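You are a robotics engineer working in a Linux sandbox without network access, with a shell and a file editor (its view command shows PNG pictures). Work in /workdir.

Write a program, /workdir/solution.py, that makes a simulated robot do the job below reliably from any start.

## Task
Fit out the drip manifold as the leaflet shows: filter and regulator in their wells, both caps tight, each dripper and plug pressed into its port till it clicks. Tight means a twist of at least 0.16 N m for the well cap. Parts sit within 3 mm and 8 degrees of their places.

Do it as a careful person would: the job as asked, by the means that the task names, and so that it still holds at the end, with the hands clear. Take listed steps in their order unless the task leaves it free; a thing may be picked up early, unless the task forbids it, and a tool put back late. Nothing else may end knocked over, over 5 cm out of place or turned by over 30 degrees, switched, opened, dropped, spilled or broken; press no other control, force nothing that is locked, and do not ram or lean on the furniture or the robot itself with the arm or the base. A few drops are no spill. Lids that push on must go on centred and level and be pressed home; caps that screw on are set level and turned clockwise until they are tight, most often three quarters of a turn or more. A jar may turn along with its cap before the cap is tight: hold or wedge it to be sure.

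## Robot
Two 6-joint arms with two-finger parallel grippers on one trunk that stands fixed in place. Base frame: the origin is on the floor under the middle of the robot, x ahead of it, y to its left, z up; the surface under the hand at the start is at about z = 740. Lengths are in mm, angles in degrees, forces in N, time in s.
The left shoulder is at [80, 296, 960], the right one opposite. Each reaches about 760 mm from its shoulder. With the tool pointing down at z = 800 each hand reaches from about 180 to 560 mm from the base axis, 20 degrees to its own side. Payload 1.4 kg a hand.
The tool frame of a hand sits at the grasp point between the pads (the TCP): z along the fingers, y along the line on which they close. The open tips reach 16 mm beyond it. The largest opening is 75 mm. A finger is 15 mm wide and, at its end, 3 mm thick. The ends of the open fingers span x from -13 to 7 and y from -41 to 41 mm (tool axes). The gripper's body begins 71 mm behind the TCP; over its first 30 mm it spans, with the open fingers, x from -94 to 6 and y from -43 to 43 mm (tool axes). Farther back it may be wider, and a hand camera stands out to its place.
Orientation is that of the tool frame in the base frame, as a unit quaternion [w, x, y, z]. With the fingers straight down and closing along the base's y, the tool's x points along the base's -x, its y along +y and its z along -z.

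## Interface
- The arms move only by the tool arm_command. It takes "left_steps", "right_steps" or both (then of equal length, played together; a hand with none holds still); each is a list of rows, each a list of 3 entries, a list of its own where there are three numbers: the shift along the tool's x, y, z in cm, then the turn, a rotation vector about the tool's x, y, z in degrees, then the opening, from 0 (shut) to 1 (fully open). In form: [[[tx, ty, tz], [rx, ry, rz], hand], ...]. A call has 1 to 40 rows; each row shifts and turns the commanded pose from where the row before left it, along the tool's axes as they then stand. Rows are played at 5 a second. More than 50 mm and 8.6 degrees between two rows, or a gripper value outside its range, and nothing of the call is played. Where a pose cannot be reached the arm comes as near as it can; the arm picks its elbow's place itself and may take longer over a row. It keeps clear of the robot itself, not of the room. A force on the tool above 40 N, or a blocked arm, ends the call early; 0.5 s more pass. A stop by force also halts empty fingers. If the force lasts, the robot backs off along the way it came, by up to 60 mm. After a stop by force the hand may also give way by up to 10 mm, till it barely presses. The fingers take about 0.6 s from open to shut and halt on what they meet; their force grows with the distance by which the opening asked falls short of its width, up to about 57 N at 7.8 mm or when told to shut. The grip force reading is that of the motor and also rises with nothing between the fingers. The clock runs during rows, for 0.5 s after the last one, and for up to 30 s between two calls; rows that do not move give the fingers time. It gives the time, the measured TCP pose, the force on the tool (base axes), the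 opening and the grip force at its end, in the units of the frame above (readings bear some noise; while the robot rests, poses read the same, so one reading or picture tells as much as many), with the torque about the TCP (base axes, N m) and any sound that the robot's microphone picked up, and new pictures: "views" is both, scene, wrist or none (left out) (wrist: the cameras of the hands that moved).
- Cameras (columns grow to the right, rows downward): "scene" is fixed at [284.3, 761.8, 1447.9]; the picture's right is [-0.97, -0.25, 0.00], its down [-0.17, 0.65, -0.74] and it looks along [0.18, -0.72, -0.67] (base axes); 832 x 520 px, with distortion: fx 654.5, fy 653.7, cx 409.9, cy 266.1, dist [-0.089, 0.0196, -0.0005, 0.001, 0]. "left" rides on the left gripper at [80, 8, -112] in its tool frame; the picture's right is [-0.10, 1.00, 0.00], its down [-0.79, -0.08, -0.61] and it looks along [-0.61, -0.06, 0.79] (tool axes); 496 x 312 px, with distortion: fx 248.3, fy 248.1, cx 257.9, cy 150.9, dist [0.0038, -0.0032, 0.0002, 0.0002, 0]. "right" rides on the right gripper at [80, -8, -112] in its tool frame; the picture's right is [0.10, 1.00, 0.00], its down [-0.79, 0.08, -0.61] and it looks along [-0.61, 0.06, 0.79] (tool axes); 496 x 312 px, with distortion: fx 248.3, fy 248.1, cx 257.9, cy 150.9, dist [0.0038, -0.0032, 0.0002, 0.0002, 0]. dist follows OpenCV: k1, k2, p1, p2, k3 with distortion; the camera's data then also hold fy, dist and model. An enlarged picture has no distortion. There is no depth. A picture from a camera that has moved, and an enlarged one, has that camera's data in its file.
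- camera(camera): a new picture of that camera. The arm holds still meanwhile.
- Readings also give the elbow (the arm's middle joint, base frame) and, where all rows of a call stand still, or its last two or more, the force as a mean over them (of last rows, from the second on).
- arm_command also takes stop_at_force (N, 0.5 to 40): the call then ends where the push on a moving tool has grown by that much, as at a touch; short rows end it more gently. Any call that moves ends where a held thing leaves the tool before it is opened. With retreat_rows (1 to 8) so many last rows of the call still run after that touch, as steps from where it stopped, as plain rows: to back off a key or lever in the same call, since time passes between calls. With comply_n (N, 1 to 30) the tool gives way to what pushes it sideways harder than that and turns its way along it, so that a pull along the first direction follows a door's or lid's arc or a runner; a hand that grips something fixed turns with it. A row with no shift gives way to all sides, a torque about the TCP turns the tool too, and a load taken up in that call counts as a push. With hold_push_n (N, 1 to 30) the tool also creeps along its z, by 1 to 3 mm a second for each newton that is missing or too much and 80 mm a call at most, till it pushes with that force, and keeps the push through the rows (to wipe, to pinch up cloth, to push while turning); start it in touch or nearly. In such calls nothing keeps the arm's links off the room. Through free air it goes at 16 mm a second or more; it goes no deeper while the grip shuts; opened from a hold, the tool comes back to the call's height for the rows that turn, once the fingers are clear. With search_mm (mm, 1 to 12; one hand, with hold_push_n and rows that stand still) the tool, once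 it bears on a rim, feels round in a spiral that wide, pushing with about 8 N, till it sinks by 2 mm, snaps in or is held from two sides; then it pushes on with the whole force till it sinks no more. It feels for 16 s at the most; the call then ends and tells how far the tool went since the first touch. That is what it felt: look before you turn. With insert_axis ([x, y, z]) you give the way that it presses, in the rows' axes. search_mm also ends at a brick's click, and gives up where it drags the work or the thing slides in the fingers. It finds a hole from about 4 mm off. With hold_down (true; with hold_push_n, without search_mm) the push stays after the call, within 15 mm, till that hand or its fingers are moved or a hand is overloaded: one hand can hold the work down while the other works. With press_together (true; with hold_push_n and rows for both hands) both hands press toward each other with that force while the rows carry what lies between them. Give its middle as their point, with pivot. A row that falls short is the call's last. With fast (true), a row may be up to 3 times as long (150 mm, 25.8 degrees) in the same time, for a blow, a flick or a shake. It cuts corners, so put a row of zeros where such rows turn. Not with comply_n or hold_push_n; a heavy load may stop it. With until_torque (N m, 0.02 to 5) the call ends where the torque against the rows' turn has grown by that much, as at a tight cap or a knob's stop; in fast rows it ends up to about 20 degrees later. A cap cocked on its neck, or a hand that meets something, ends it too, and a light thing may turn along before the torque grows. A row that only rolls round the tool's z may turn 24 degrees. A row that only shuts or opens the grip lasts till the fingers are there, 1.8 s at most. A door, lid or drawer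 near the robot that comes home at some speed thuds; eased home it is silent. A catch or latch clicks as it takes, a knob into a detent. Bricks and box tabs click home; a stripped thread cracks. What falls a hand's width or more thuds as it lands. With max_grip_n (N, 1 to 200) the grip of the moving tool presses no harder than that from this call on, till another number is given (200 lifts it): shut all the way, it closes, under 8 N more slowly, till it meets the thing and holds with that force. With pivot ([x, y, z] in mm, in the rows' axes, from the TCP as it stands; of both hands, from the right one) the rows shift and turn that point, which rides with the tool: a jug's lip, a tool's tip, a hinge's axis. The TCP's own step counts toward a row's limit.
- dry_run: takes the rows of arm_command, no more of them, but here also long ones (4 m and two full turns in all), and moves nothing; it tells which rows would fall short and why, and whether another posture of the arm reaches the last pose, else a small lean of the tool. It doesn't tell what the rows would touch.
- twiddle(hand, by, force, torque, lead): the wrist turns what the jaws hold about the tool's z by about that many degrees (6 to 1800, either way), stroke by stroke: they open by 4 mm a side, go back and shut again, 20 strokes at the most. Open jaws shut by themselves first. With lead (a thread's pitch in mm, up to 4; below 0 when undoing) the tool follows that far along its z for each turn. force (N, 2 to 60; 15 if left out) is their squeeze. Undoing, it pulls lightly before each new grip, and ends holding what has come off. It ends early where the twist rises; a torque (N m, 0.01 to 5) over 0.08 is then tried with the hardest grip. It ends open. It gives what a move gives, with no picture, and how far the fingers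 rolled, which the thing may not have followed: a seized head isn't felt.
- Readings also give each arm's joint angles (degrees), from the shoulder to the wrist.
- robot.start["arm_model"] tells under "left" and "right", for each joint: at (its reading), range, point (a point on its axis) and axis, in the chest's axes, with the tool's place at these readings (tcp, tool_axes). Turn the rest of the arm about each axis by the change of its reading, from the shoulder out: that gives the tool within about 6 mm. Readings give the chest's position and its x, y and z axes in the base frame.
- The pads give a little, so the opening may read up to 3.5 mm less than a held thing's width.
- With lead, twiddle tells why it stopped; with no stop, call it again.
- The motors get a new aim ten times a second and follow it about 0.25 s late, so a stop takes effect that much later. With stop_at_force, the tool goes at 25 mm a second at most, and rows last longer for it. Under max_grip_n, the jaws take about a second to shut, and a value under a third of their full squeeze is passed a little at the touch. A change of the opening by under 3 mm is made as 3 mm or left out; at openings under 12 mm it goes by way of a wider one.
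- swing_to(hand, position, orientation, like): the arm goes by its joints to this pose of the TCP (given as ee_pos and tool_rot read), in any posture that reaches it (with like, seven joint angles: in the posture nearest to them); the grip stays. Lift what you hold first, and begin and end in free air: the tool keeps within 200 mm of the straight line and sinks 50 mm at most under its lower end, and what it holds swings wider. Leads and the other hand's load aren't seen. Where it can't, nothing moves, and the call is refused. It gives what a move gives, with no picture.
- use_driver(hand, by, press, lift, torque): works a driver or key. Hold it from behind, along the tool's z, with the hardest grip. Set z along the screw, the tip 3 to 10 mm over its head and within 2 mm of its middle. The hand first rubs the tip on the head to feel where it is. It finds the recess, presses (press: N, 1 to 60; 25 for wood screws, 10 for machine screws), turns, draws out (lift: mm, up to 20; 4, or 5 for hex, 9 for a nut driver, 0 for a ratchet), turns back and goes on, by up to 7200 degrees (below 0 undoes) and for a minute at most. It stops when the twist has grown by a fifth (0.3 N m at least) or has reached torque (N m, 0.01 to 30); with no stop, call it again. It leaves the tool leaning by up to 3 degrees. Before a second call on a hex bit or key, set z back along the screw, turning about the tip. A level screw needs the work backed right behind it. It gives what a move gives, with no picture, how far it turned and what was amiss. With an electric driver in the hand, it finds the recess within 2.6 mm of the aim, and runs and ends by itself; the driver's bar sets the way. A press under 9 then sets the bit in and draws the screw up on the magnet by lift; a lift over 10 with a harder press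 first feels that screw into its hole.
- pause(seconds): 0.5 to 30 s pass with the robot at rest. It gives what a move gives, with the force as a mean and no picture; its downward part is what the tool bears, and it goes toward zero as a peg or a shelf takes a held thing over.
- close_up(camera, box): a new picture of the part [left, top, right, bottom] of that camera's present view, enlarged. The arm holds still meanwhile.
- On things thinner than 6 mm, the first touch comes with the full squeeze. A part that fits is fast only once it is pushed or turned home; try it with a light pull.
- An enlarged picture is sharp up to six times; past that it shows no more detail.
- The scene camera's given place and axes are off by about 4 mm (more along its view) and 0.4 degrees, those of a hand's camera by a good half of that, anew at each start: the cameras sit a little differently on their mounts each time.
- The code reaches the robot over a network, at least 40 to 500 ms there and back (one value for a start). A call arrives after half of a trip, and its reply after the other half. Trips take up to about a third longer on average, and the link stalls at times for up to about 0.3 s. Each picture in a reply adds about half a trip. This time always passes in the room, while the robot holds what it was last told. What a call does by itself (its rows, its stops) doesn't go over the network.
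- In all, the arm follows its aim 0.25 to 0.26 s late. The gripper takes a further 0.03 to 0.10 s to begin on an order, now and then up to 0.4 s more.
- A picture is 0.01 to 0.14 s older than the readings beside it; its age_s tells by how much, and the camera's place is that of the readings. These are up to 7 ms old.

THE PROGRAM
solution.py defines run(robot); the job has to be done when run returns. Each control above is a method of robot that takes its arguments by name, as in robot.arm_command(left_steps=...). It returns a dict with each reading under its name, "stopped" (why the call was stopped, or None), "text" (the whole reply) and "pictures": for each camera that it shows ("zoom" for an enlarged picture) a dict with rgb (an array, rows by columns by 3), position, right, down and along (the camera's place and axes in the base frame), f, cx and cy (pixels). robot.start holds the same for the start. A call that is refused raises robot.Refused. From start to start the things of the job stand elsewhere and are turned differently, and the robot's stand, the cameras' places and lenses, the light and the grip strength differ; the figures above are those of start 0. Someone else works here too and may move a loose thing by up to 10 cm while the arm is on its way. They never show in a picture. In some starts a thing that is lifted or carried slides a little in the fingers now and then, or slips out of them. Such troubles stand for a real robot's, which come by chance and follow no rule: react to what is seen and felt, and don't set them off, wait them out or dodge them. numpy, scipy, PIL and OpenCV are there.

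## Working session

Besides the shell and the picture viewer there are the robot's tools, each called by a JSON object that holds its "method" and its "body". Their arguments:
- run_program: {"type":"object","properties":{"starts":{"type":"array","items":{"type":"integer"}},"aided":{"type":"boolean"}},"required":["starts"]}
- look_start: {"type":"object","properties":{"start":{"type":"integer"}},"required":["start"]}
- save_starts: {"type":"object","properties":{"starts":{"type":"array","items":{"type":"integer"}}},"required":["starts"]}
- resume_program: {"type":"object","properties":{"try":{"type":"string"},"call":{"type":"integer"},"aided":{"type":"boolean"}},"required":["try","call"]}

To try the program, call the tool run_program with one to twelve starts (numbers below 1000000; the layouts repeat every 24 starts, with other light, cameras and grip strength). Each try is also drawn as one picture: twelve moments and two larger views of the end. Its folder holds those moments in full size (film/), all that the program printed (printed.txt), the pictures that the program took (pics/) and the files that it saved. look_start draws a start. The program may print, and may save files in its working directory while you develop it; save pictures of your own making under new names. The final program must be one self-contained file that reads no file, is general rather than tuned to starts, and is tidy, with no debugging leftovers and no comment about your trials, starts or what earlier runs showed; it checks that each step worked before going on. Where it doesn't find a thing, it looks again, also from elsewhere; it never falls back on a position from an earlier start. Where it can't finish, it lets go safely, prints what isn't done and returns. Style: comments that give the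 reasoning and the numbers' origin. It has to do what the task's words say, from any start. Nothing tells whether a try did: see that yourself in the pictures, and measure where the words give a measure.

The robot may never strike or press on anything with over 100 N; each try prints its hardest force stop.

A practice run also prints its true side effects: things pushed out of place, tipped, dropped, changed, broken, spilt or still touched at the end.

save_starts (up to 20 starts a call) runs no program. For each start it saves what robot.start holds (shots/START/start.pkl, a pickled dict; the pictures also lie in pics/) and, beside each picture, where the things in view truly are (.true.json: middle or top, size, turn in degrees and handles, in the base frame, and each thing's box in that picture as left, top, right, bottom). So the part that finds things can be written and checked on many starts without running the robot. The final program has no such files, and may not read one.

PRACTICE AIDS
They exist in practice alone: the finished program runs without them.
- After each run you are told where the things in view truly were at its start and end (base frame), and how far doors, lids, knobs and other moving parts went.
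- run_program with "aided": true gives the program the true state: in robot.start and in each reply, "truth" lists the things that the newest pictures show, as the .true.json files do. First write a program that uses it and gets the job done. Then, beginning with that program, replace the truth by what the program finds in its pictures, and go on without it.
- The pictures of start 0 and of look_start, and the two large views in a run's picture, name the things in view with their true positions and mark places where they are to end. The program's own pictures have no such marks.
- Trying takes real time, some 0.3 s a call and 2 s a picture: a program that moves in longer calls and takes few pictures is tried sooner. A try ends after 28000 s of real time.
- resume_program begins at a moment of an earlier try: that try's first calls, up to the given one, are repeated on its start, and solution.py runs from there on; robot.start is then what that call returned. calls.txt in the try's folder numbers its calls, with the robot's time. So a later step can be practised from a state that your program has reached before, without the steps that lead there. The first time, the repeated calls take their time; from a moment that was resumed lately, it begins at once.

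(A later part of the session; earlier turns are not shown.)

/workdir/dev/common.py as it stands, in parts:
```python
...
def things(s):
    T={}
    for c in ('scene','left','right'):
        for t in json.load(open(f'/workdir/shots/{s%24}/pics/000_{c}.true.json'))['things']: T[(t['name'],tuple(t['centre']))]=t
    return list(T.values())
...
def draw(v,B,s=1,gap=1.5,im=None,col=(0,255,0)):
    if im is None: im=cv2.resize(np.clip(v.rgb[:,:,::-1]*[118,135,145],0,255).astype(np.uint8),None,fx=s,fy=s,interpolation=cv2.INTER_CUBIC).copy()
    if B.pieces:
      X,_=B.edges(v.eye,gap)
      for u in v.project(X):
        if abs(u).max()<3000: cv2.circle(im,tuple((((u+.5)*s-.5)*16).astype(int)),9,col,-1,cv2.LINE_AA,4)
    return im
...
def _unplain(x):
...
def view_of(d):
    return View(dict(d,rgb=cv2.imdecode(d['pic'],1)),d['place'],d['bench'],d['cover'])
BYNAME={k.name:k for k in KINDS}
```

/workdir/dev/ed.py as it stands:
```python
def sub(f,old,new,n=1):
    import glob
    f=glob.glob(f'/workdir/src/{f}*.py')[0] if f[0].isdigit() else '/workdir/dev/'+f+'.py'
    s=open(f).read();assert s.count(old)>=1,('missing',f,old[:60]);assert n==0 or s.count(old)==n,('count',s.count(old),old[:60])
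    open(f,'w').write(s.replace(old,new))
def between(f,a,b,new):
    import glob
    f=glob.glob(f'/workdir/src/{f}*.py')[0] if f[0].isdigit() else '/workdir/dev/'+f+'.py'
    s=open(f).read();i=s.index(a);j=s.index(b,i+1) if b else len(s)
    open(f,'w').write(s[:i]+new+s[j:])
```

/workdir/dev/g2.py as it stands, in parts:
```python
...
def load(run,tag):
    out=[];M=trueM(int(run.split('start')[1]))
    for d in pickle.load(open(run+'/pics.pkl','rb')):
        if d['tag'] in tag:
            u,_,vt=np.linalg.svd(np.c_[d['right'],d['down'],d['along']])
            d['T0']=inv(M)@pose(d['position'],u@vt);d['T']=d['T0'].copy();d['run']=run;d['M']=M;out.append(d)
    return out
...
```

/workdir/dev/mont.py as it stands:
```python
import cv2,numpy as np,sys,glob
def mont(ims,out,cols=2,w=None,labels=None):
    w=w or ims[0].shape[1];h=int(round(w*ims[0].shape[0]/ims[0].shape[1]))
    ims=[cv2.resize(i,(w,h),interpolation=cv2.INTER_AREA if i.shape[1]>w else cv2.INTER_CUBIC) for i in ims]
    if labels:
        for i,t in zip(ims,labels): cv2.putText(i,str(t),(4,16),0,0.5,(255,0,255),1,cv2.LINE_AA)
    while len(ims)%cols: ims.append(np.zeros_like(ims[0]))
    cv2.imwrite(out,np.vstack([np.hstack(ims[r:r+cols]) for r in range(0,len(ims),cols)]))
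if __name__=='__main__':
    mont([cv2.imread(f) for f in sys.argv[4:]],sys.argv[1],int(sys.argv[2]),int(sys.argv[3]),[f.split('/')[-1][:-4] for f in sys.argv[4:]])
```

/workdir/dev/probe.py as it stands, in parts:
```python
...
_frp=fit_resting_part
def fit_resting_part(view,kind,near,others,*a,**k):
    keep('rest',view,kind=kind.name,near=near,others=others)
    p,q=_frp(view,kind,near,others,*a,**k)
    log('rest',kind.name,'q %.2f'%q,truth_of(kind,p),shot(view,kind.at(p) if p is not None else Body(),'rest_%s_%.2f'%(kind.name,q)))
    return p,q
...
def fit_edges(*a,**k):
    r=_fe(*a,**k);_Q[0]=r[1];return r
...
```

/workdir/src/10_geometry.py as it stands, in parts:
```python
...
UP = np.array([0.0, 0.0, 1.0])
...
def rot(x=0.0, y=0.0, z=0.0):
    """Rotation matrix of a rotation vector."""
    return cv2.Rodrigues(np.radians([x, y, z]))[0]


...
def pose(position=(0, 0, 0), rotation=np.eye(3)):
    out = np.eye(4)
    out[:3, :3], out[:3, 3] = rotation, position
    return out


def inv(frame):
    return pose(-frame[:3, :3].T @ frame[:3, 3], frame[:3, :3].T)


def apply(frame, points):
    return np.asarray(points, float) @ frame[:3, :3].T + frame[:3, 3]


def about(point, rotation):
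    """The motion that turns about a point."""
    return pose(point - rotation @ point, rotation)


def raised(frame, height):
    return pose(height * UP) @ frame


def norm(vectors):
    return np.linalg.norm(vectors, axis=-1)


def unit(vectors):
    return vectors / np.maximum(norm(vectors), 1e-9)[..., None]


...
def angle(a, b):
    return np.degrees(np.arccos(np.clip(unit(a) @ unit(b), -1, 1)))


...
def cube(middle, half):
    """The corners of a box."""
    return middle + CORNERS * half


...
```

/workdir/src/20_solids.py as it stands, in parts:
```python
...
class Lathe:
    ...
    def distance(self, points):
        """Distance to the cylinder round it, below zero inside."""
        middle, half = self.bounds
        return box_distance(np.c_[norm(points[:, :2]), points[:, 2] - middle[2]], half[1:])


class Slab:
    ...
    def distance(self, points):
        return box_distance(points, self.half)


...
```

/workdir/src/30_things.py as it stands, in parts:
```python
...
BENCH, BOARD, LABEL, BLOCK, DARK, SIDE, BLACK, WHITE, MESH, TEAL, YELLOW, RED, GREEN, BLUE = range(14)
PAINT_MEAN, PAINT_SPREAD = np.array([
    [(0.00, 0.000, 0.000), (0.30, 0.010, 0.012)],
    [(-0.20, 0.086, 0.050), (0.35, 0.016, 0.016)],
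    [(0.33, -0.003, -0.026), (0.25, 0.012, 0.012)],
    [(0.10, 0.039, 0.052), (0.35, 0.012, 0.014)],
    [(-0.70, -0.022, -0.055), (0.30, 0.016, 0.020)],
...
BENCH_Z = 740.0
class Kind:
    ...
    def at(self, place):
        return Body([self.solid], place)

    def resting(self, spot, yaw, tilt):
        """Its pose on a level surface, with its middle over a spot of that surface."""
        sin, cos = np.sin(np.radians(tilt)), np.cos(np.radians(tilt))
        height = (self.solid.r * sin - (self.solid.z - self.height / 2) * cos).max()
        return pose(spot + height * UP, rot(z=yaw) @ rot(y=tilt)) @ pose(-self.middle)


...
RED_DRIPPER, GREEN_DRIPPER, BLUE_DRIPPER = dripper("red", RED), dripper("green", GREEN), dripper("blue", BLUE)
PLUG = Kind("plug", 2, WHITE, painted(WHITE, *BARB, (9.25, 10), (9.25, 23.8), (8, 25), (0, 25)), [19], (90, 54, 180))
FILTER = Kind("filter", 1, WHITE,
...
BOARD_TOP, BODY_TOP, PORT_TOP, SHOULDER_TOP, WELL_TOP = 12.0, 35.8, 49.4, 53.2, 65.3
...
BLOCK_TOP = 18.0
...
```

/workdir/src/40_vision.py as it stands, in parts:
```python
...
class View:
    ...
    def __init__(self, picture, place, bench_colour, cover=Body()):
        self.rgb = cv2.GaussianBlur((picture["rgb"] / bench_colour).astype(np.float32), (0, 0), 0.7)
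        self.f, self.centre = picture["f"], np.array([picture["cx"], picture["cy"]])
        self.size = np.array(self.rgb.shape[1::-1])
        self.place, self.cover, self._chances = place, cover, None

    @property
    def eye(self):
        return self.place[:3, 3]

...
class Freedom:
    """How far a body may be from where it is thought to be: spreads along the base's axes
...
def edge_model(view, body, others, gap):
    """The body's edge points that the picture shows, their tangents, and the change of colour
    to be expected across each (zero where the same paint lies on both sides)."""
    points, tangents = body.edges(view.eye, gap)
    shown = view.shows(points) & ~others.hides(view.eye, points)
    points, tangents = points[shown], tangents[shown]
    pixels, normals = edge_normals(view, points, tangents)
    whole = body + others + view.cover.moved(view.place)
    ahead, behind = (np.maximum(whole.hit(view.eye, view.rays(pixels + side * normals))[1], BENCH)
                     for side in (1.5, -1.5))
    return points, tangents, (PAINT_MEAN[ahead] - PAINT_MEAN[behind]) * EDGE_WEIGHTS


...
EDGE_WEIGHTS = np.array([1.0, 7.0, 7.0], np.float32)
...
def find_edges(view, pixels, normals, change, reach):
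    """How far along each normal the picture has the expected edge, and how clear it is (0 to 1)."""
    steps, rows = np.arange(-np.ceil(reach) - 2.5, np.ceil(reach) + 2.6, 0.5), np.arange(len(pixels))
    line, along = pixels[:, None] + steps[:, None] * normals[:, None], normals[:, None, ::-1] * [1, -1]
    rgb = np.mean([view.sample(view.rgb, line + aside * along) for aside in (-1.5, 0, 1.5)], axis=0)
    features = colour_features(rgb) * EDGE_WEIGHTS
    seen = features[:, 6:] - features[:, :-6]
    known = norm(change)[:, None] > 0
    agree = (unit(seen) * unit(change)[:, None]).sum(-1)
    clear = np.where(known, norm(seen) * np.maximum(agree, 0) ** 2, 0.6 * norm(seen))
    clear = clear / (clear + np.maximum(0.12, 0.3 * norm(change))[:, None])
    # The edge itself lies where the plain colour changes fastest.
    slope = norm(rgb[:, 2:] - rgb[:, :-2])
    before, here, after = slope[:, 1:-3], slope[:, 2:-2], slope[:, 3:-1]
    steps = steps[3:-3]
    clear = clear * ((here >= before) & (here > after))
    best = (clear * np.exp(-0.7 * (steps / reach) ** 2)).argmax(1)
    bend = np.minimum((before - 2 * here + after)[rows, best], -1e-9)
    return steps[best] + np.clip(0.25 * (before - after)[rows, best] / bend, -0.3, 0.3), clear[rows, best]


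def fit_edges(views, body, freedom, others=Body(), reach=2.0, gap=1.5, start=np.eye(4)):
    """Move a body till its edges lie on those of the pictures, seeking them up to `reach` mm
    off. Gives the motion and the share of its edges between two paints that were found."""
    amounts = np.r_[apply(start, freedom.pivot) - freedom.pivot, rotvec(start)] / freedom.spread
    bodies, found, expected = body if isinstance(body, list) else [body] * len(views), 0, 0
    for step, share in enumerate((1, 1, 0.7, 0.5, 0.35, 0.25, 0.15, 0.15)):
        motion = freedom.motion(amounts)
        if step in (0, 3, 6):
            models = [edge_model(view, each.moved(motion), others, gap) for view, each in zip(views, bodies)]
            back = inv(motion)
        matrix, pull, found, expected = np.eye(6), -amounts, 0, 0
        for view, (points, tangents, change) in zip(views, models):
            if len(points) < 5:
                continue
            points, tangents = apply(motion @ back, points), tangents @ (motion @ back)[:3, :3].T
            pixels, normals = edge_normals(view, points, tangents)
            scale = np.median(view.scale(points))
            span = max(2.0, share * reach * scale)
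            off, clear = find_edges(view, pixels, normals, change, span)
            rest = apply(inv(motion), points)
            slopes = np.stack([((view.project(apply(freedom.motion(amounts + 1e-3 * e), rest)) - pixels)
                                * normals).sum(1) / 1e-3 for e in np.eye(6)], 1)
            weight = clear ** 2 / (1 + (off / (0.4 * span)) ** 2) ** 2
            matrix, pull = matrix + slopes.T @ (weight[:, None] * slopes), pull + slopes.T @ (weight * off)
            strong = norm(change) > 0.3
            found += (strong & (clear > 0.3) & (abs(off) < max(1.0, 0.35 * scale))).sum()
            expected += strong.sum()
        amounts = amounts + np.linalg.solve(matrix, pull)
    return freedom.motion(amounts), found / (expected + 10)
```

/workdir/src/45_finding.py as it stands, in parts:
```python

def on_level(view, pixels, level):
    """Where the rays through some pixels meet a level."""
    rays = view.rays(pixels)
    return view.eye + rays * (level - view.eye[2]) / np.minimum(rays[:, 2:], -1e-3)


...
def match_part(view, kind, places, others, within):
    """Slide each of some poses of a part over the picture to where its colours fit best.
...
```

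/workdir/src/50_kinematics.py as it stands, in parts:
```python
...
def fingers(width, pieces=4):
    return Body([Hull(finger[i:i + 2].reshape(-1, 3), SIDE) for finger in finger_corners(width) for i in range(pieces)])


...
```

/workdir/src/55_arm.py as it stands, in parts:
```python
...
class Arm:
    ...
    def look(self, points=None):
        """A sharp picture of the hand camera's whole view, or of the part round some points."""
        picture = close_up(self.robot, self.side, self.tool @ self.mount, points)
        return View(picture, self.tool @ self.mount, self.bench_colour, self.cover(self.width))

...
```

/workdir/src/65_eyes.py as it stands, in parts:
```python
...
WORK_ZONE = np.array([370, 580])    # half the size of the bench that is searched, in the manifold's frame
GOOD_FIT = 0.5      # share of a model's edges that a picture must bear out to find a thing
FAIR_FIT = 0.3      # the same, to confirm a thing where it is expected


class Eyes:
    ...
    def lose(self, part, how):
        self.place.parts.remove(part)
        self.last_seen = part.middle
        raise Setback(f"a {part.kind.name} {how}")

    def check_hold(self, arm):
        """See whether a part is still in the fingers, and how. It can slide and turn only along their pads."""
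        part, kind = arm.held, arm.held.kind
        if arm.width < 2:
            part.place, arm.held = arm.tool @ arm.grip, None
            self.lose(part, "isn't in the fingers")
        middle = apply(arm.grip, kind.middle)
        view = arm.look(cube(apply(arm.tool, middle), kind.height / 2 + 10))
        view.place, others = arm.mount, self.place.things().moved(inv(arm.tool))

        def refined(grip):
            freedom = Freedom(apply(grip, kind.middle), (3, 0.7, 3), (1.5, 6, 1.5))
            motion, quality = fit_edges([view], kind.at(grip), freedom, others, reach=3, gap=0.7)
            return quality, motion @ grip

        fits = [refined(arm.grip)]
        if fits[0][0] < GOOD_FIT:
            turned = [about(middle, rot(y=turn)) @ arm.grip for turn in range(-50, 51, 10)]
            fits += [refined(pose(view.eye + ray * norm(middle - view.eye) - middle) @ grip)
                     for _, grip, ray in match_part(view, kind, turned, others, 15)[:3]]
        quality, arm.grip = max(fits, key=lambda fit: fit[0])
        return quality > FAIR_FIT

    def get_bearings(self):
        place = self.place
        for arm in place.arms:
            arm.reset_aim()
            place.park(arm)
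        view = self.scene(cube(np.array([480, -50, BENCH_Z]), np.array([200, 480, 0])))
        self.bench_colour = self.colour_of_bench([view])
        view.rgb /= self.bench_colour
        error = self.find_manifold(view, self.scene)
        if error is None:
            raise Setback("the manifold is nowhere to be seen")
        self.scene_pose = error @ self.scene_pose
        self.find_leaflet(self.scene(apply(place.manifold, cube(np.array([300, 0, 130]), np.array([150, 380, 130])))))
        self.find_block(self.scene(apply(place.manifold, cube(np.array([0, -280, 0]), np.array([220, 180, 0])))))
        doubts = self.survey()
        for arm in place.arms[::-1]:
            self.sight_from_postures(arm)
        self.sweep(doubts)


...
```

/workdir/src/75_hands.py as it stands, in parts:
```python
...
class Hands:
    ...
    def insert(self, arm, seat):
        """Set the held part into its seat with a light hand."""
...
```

View /workdir/v/a.jpg

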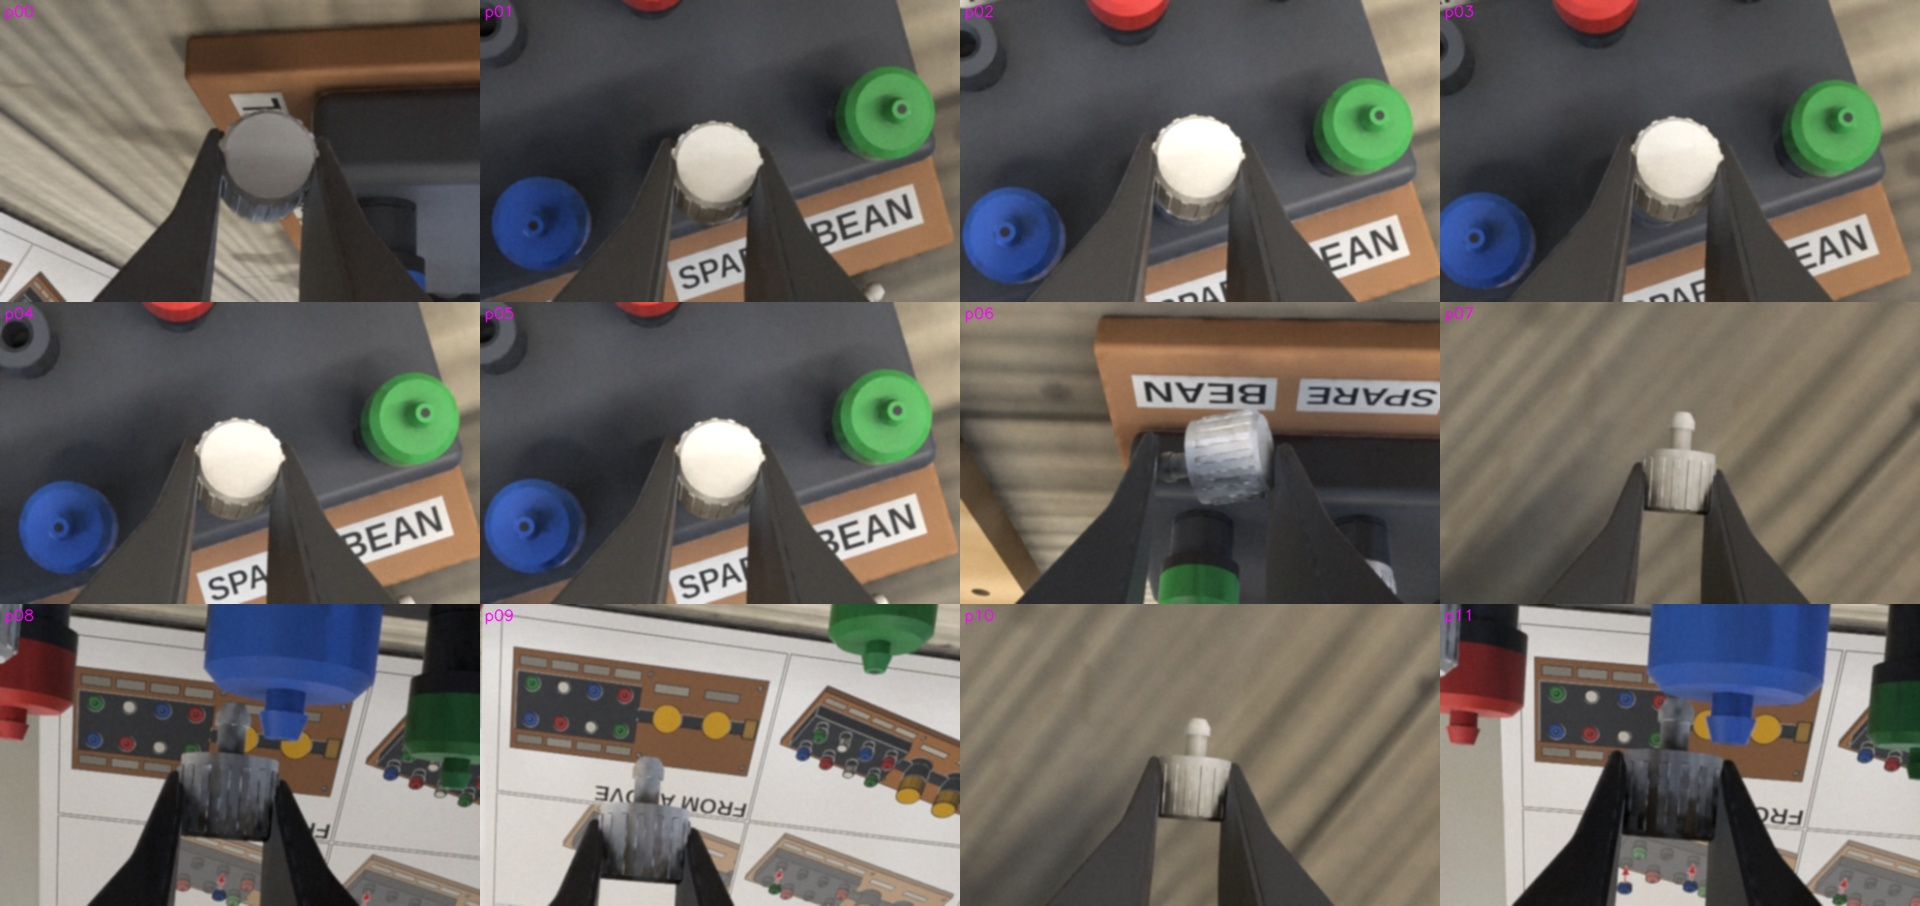

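```bash
cd /workdir && python - <<'EOF'
import cv2,numpy as np
ims=[]
for n,(cx,cy) in (('p03',(248,165)),('p07',(248,170)),('p00',(278,170)),('p08',(238,180))):
    im=cv2.imread(f'v/{n}.png');print(im.shape);ims.append(cv2.resize(im[cy-80:cy+80,cx-75:cx+75],None,fx=3,fy=3,interpolation=cv2.INTER_CUBIC))
cv2.imwrite('v/a.jpg',np.hstack(ims))
EOF
```

```text
(312, 496, 3)
(312, 496, 3)
(312, 496, 3)
(312, 496, 3)
```

View /workdir/v/a.jpg

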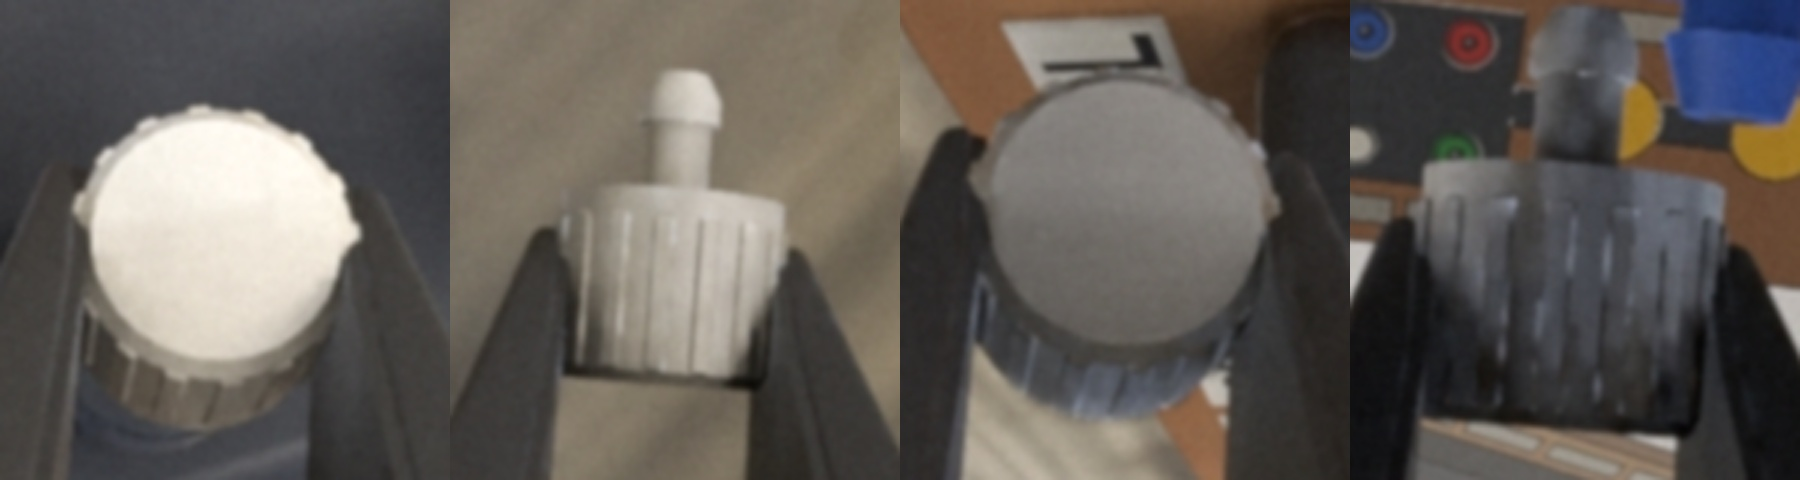

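```bash
cd /workdir && python - <<'EOF'
import sys;sys.path.insert(0,'dev')
from ed import *
sub('30','(9.25, 10), (9.25, 23.8), (8, 25), (0, 25))','(9, 10), (9, 24.2), (8.2, 25), (0, 25))')
sub('40','''    to be expected across each (zero where the same paint lies on both sides)."""''','''    to be expected across each (zero where the same paint lies on both sides, NaN for any change)."""''')
sub('40','''    return points, tangents, (PAINT_MEAN[ahead] - PAINT_MEAN[behind]) * EDGE_WEIGHTS
''','''    change = (PAINT_MEAN[ahead] - PAINT_MEAN[behind]) * EDGE_WEIGHTS
    change[view.shaded & ((ahead == WHITE) != (behind == WHITE))] = np.nan
    return points, tangents, change
''')
sub('40','''        self.place, self.cover, self._chances = place, cover, None
''','''        self.place, self.cover, self._chances = place, cover, None
        self.shaded = False     # in the hand's shadow, white plastic may be darker than what is behind it
''')
sub('40','''    clear = clear / (clear + np.maximum(0.12, 0.3 * norm(change))[:, None])
''','''    clear = clear / (clear + np.maximum(0.12, 0.3 * np.nan_to_num(norm(change), nan=0.8))[:, None])
''')
sub('40','strong = norm(change) > 0.3','strong = ~(norm(change) < 0.3)')
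EOF
cd dev; cat > i2.py <<'EOF'
from common import *
from common import _unplain
D=[_unplain(d) for d in pickle.load(open('/workdir/v/hand.pkl','rb'))]
P=[d for d in D if d['kind']=='plug']
groups=[[0,1,2,3,4,5],[7,8,9],[10,11,12,13],[14,15],[17,18,19,20],[23,24,25,26],[27,28,29,30,31],[32,33,34,35],[37,38,39,40,41],[42,43,44,45,46]]
def lean(g): return np.degrees(np.arctan2(-g[0,2],-g[2,2]))
for G in groups:
    g0=P[G[0]]['grip'];o=[]
    for i in G:
        d=P[i];v=view_of(d);v.shaded=True;m=apply(g0,PLUG.middle);ray=unit((m-v.eye)*[1,0,1]);ac=np.cross([0,1,0],ray)
        fr=Freedom(m,(2,.7,2),(1.5,4,1.5));mo,q=fit_edges([v],PLUG.at(g0),fr,d['others'],reach=float(sys.argv[1]),gap=.7);g=mo@g0;e=apply(g,PLUG.middle)-m
        o.append('%d q%.2f a%.1f r%.1f t%.0f'%(i,q,e@ac,e@ray,lean(g)-lean(g0)))
        cv2.imwrite('/workdir/v/q%02d.png'%i,draw(v,PLUG.at(g),gap=1)[50:290,130:370])
    print('%.0f:'%lean(g0),' | '.join(o))
EOF
export OMP_NUM_THREADS=1 OPENBLAS_NUM_THREADS=1; python i2.py 2
```

```text
-50: 0 q0.66 a-0.4 r-1.8 t-1 | 1 q0.73 a-0.3 r-0.9 t1 | 2 q0.74 a-0.6 r-1.7 t-1 | 3 q0.74 a-0.6 r-1.4 t-1 | 4 q0.81 a-0.6 r-1.5 t-1 | 5 q0.76 a-0.6 r-1.3 t-1
55: 7 q0.72 a0.3 r-0.1 t-0 | 8 q0.92 a0.3 r-0.7 t-0 | 9 q0.79 a0.3 r-0.9 t0
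55: 10 q0.60 a-0.9 r0.8 t-0 | 11 q0.82 a-0.6 r-1.2 t2 | 12 q0.77 a-0.3 r-2.4 t4 | 13 q0.73 a-0.3 r-1.4 t3
55: 14 q0.77 a1.2 r-0.5 t0 | 15 q0.53 a0.7 r-4.9 t0
-65: 17 q0.69 a1.3 r0.7 t4 | 18 q0.80 a1.5 r-1.3 t5 | 19 q0.79 a1.5 r-1.5 t5 | 20 q0.79 a1.4 r-1.5 t5
54: 23 q0.68 a0.1 r0.7 t-0 | 24 q0.90 a0.1 r0.5 t0 | 25 q0.70 a-0.0 r-0.5 t-0 | 26 q0.56 a-0.1 r-1.1 t-1
-65: 27 q0.76 a0.3 r4.0 t-2 | 28 q0.60 a0.6 r1.5 t0 | 29 q0.86 a0.6 r1.7 t0 | 30 q0.87 a0.6 r1.2 t0 | 31 q0.56 a0.6 r0.7 t0
-65: 32 q0.69 a2.0 r0.8 t5 | 33 q0.62 a2.2 r-1.5 t6 | 34 q0.57 a2.2 r-1.4 t6 | 35 q0.60 a2.3 r-1.6 t6
55: 37 q0.79 a-0.0 r0.5 t-1 | 38 q0.89 a0.0 r0.3 t0 | 39 q0.84 a0.2 r-0.5 t1 | 40 q0.84 a0.1 r0.4 t0 | 41 q0.82 a0.0 r0.4 t0
65: 42 q0.82 a0.0 r1.0 t-1 | 43 q0.89 a-0.1 r1.3 t-0 | 44 q0.74 a-0.4 r-2.5 t-3 | 45 q0.81 a-0.1 r1.5 t-0 | 46 q0.84 a-0.0 r1.3 t-0
```

```bash
cd /workdir && python - <<'EOF'
import sys;sys.path.insert(0,'dev')
from ed import *
between('65','    def check_hold(self, arm):','    def get_bearings','''    def check_hold(self, arm):
        """See whether a part is still in the fingers, and how. Tells whether its pose could be made out."""
        part, kind = arm.held, arm.held.kind
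        if arm.width < 2:
            part.place, arm.held = arm.tool @ arm.grip, None
            self.lose(part, "isn't in the fingers")
        view = arm.look(apply(arm.tool @ arm.grip, cube(kind.middle, kind.solid.bounds[1] + 7)))
        view.place, view.shaded = arm.mount, True
        grip, quality = fit_held_part(view, kind, arm.grip, self.place.things().moved(inv(arm.tool)))
        if quality > FAIR_FIT:
            arm.grip = grip
        return quality > FAIR_FIT

''')
between('45','def fit_resting_part',None,'''def refit(view, kind, place, shift, turn, others, reach=2.0):
    """A part's pose after a fit of its edges with that much freedom, and the quality of the fit."""
    motion, quality = fit_edges([view], kind.at(place), Freedom(apply(place, kind.middle), shift, turn), others, reach, 0.9)
    return Fit(motion @ place, quality)


def best_fit(fits):
    return max(fits, key=lambda fit: fit.quality)


def fit_resting_part(view, kind, near, others):
    """The pose of a part that rests near a point, on the bench or on one of the other things."""
    places = [kind.resting(np.r_[near[:2], BENCH_Z], yaw, tilt)
              for tilt in kind.tilts for yaw in (range(0, 360, 15) if tilt % 180 else [0])]
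    lift = near[2] - apply(places[0], kind.middle)[2]
    tried, fits = [], [(0, Fit(places[0], 0.0))]
    for score, place, ray in match_part(view, kind, [raised(place, lift) for place in places], others, 0.7 * kind.height):
        if len(tried) == 4 or score < 0.3:
            break
        if any(angle(place[:3, 2], axis) < 25 for axis in tried):
            continue
        tried.append(place[:3, 2])
        old = apply(place, kind.middle)
        for level in (0, BOARD_TOP, BLOCK_TOP, BODY_TOP):
            middle = view.eye + ray * (old[2] - lift + level - view.eye[2]) / min(ray[2], -1e-3)
            if level and others.distance(np.array([(*middle[:2], BENCH_Z + level - 1)]), 9)[0] > 4:
                continue
            fit = refit(view, kind, pose(middle - old) @ place, (4, 4, 0.7), (0.3, 0.3, 8), others)
            usual = abs(angle(place[:3, 2], UP) - kind.tilts[0]) < 1 and not level
            fits.append((score + fit.quality + 0.25 * usual, fit))
    fits = [fit for _, fit in sorted(fits, key=lambda pair: -pair[0])]
    # It may lean on something. From near by, its size tells its distance, so it needn't rest on a level.
    if 0 < fits[0].quality < GOOD_FIT and norm(near - view.eye) < 350:
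        leaning = best_fit(refit(view, kind, fit.place, 6, 15, others, 4) for fit in fits[:4])
        if leaning.quality > GOOD_FIT + 0.15 and apply(leaning.place, kind.middle)[2] > BENCH_Z + kind.radius - 4:
            return leaning
    return fits[0]


def fit_held_part(view, kind, grip, others):
    """The pose of a part in the fingers. Its distance from the camera shows least well, so the first fit is
    held close to the old pose. If that fails or moves much, the part has slid or turned along the pads."""
    still = refit(view, kind, grip, 0.35, 0.6, others)
    moved = norm(apply(still.place, kind.middle) - apply(grip, kind.middle)) + angle(still.place[:3, 2], grip[:3, 2]) / 3
    if still.quality > GOOD_FIT + 0.15 and moved < 2:
        return still
    pads = np.array([0.0, 0.0, 8.0])
    slid = best_fit(refit(view, kind, pose(slide * view.place[:3, 1] * [1, 0, 1]) @ about(pads, rot(y=turn)) @ grip,
                          (2, 0.5, 2), (1, 6, 1), others, 3)
                    for slide in (0, -5, 5) for turn in (0, -15, 15, -35, 35, -60, 60))
    return slid if slid.quality > max(still.quality + 0.08, GOOD_FIT) else still


''')
sub('45','''

def on_level(''','''

Fit = namedtuple("Fit", "place quality")
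GOOD_FIT = 0.5      # share of a model's edges that a picture must bear out to find a thing
FAIR_FIT = 0.35     # the same, to confirm a thing where it is expected


def on_level(''')
sub('65','''GOOD_FIT = 0.5      # share of a model's edges that a picture must bear out to find a thing
FAIR_FIT = 0.3      # the same, to confirm a thing where it is expected
''','')
EOF
cd dev; cat > i3.py <<'EOF'
from common import *
from common import _unplain
D=[_unplain(d) for d in pickle.load(open('/workdir/v/hand.pkl','rb'))]
P=[d for d in D if d['kind']=='plug']
groups=[[0,1,4],[7,8,9],[10,11,13],[14,15],[17,18],[23,24,26],[27,28,29],[32,33],[37,38],[42,43,44]]
cases=[(P[i],P[G[0]]['grip']) for G in groups for i in G]+[(d,d['grip']) for d in D if d['kind']!='plug'][::3]
def lean(g): return np.degrees(np.arctan2(-g[0,2],-g[2,2]))
rng=np.random.default_rng(1);t0=time.time()
for d,g0 in cases:
    k=BYNAME[d['kind']];v=view_of(d);v.shaded=True
    g1,q=fit_held_part(v,k,g0,d['others']);o=['%s %d L%.0f q%.2f tip%.1f t%.0f'%(k.name[:4],d['n'],lean(g0),q,norm((g1-g0)[:3,3]),angle(g1[:3,2],g0[:3,2]))]
    for s,t in ((3,6),(6,20)):
        gp=pose(s*rot(y=rng.uniform(0,360))[0])@about(np.array([0,0,8.]),rot(y=t*rng.choice([-1,1])))@g1
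        g2,q=fit_held_part(v,k,gp,d['others']);e=norm((g2-g1)[:3,3]);o.append('q%.2f tip%.1f t%.0f'%(q,e,angle(g1[:3,2],g2[:3,2])) if e>1.5 else 'ok')
    print(' | '.join(o))
print(time.time()-t0)
EOF
export OMP_NUM_THREADS=1 OPENBLAS_NUM_THREADS=1; python i3.py
```

```text
plug 218 L-50 q0.68 tip0.2 t0 | q0.64 tip1.7 t1 | q0.71 tip2.0 t5
plug 219 L-50 q0.79 tip0.3 t0 | q0.66 tip1.8 t6 | ok
plug 223 L-50 q0.78 tip0.3 t0 | q0.76 tip2.4 t1 | ok
plug 237 L55 q0.70 tip0.5 t1 | ok | ok
plug 238 L55 q0.91 tip0.5 t2 | ok | ok
plug 239 L55 q0.83 tip0.5 t1 | q0.54 tip2.3 t12 | ok
plug 242 L55 q0.65 tip1.9 t2 | q0.29 tip1.8 t6 | ok
plug 243 L55 q0.77 tip0.8 t1 | q0.62 tip4.7 t6 | ok
plug 245 L55 q0.72 tip0.7 t0 | q0.52 tip1.6 t6 | q0.69 tip2.5 t1
plug 248 L55 q0.78 tip1.1 t0 | ok | ok
plug 249 L55 q0.88 tip1.8 t1 | q0.58 tip14.5 t55 | ok
plug 169 L-65 q0.66 tip2.5 t5 | ok | ok
plug 170 L-65 q0.89 tip1.7 t6 | ok | ok
plug 197 L54 q0.65 tip0.7 t1 | ok | ok
plug 198 L54 q0.80 tip0.4 t0 | q0.67 tip5.8 t24 | ok
plug 200 L54 q0.82 tip0.7 t2 | q0.51 tip7.4 t20 | ok
plug 203 L-65 q0.75 tip3.8 t2 | ok | ok
plug 204 L-65 q0.58 tip1.7 t1 | q0.56 tip2.6 t6 | q0.51 tip16.2 t55
plug 205 L-65 q0.84 tip2.2 t1 | q0.85 tip1.5 t6 | q0.83 tip1.7 t7
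plug 210 L-65 q0.72 tip2.6 t7 | q0.85 tip1.5 t5 | q0.82 tip1.6 t4
plug 211 L-65 q0.78 tip1.2 t7 | q0.85 tip1.6 t6 | q0.84 tip1.7 t7
plug 230 L55 q0.76 tip0.2 t0 | ok | q0.78 tip2.6 t2
plug 231 L55 q0.86 tip0.2 t0 | q0.66 tip1.9 t7 | q0.64 tip8.2 t7
plug 237 L65 q0.82 tip0.2 t0 | q0.73 tip2.3 t2 | q0.81 tip2.6 t0
plug 238 L65 q0.85 tip0.5 t1 | ok | ok
plug 239 L65 q0.79 tip0.3 t1 | q0.76 tip2.3 t3 | ok
filt 34 L-46 q0.81 tip0.3 t0 | q0.69 tip1.5 t1 | q0.73 tip14.8 t15
regu 115 L-46 q0.63 tip0.5 t0 | q0.73 tip8.0 t8 | ok
cap 144 L30 q0.79 tip1.1 t1 | ok | ok
red  154 L65 q0.79 tip0.0 t0 | q0.18 tip4.0 t6 | q0.27 tip11.5 t20
red  164 L-38 q0.88 tip0.1 t0 | ok | ok
gree 181 L140 q0.71 tip0.9 t0 | ok | ok
blue 193 L-120 q0.89 tip0.3 t0 | q0.82 tip2.7 t2 | q0.53 tip4.4 t21
blue 205 L-50 q0.77 tip0.9 t0 | q0.84 tip2.2 t0 | q0.85 tip2.9 t0
filt 28 L-45 q0.52 tip1.0 t4 | ok | q0.16 tip17.2 t20
regu 35 L60 q0.70 tip1.1 t0 | q0.74 tip5.5 t3 | q0.66 tip4.1 t1
regu 39 L60 q0.62 tip0.1 t0 | q0.69 tip2.2 t0 | q0.62 tip2.1 t6
cap 51 L39 q0.83 tip0.6 t0 | q0.82 tip2.1 t2 | q0.68 tip2.1 t3
cap 63 L53 q0.23 tip0.5 t1 | q0.33 tip4.7 t6 | q0.22 tip13.1 t21
cap 69 L-60 q0.69 tip0.2 t1 | ok | ok
red  87 L-55 q0.75 tip0.6 t0 | ok | ok
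gree 98 L-36 q0.79 tip0.2 t0 | q0.77 tip2.2 t5 | q0.70 tip3.8 t9
gree 102 L-45 q0.79 tip0.1 t0 | q0.80 tip8.0 t18 | q0.88 tip3.9 t8
gree 108 L-45 q0.75 tip0.1 t0 | q0.77 tip3.6 t6 | q0.81 tip4.3 t7
gree 113 L-42 q0.79 tip0.1 t0 | q0.67 tip5.5 t1 | q0.68 tip1.7 t4
gree 126 L66 q0.78 tip0.0 t0 | ok | q0.56 tip2.3 t11
blue 138 L55 q0.78 tip0.1 t0 | ok | ok
blue 153 L55 q0.81 tip0.4 t0 | ok | ok
75.12298202514648
```

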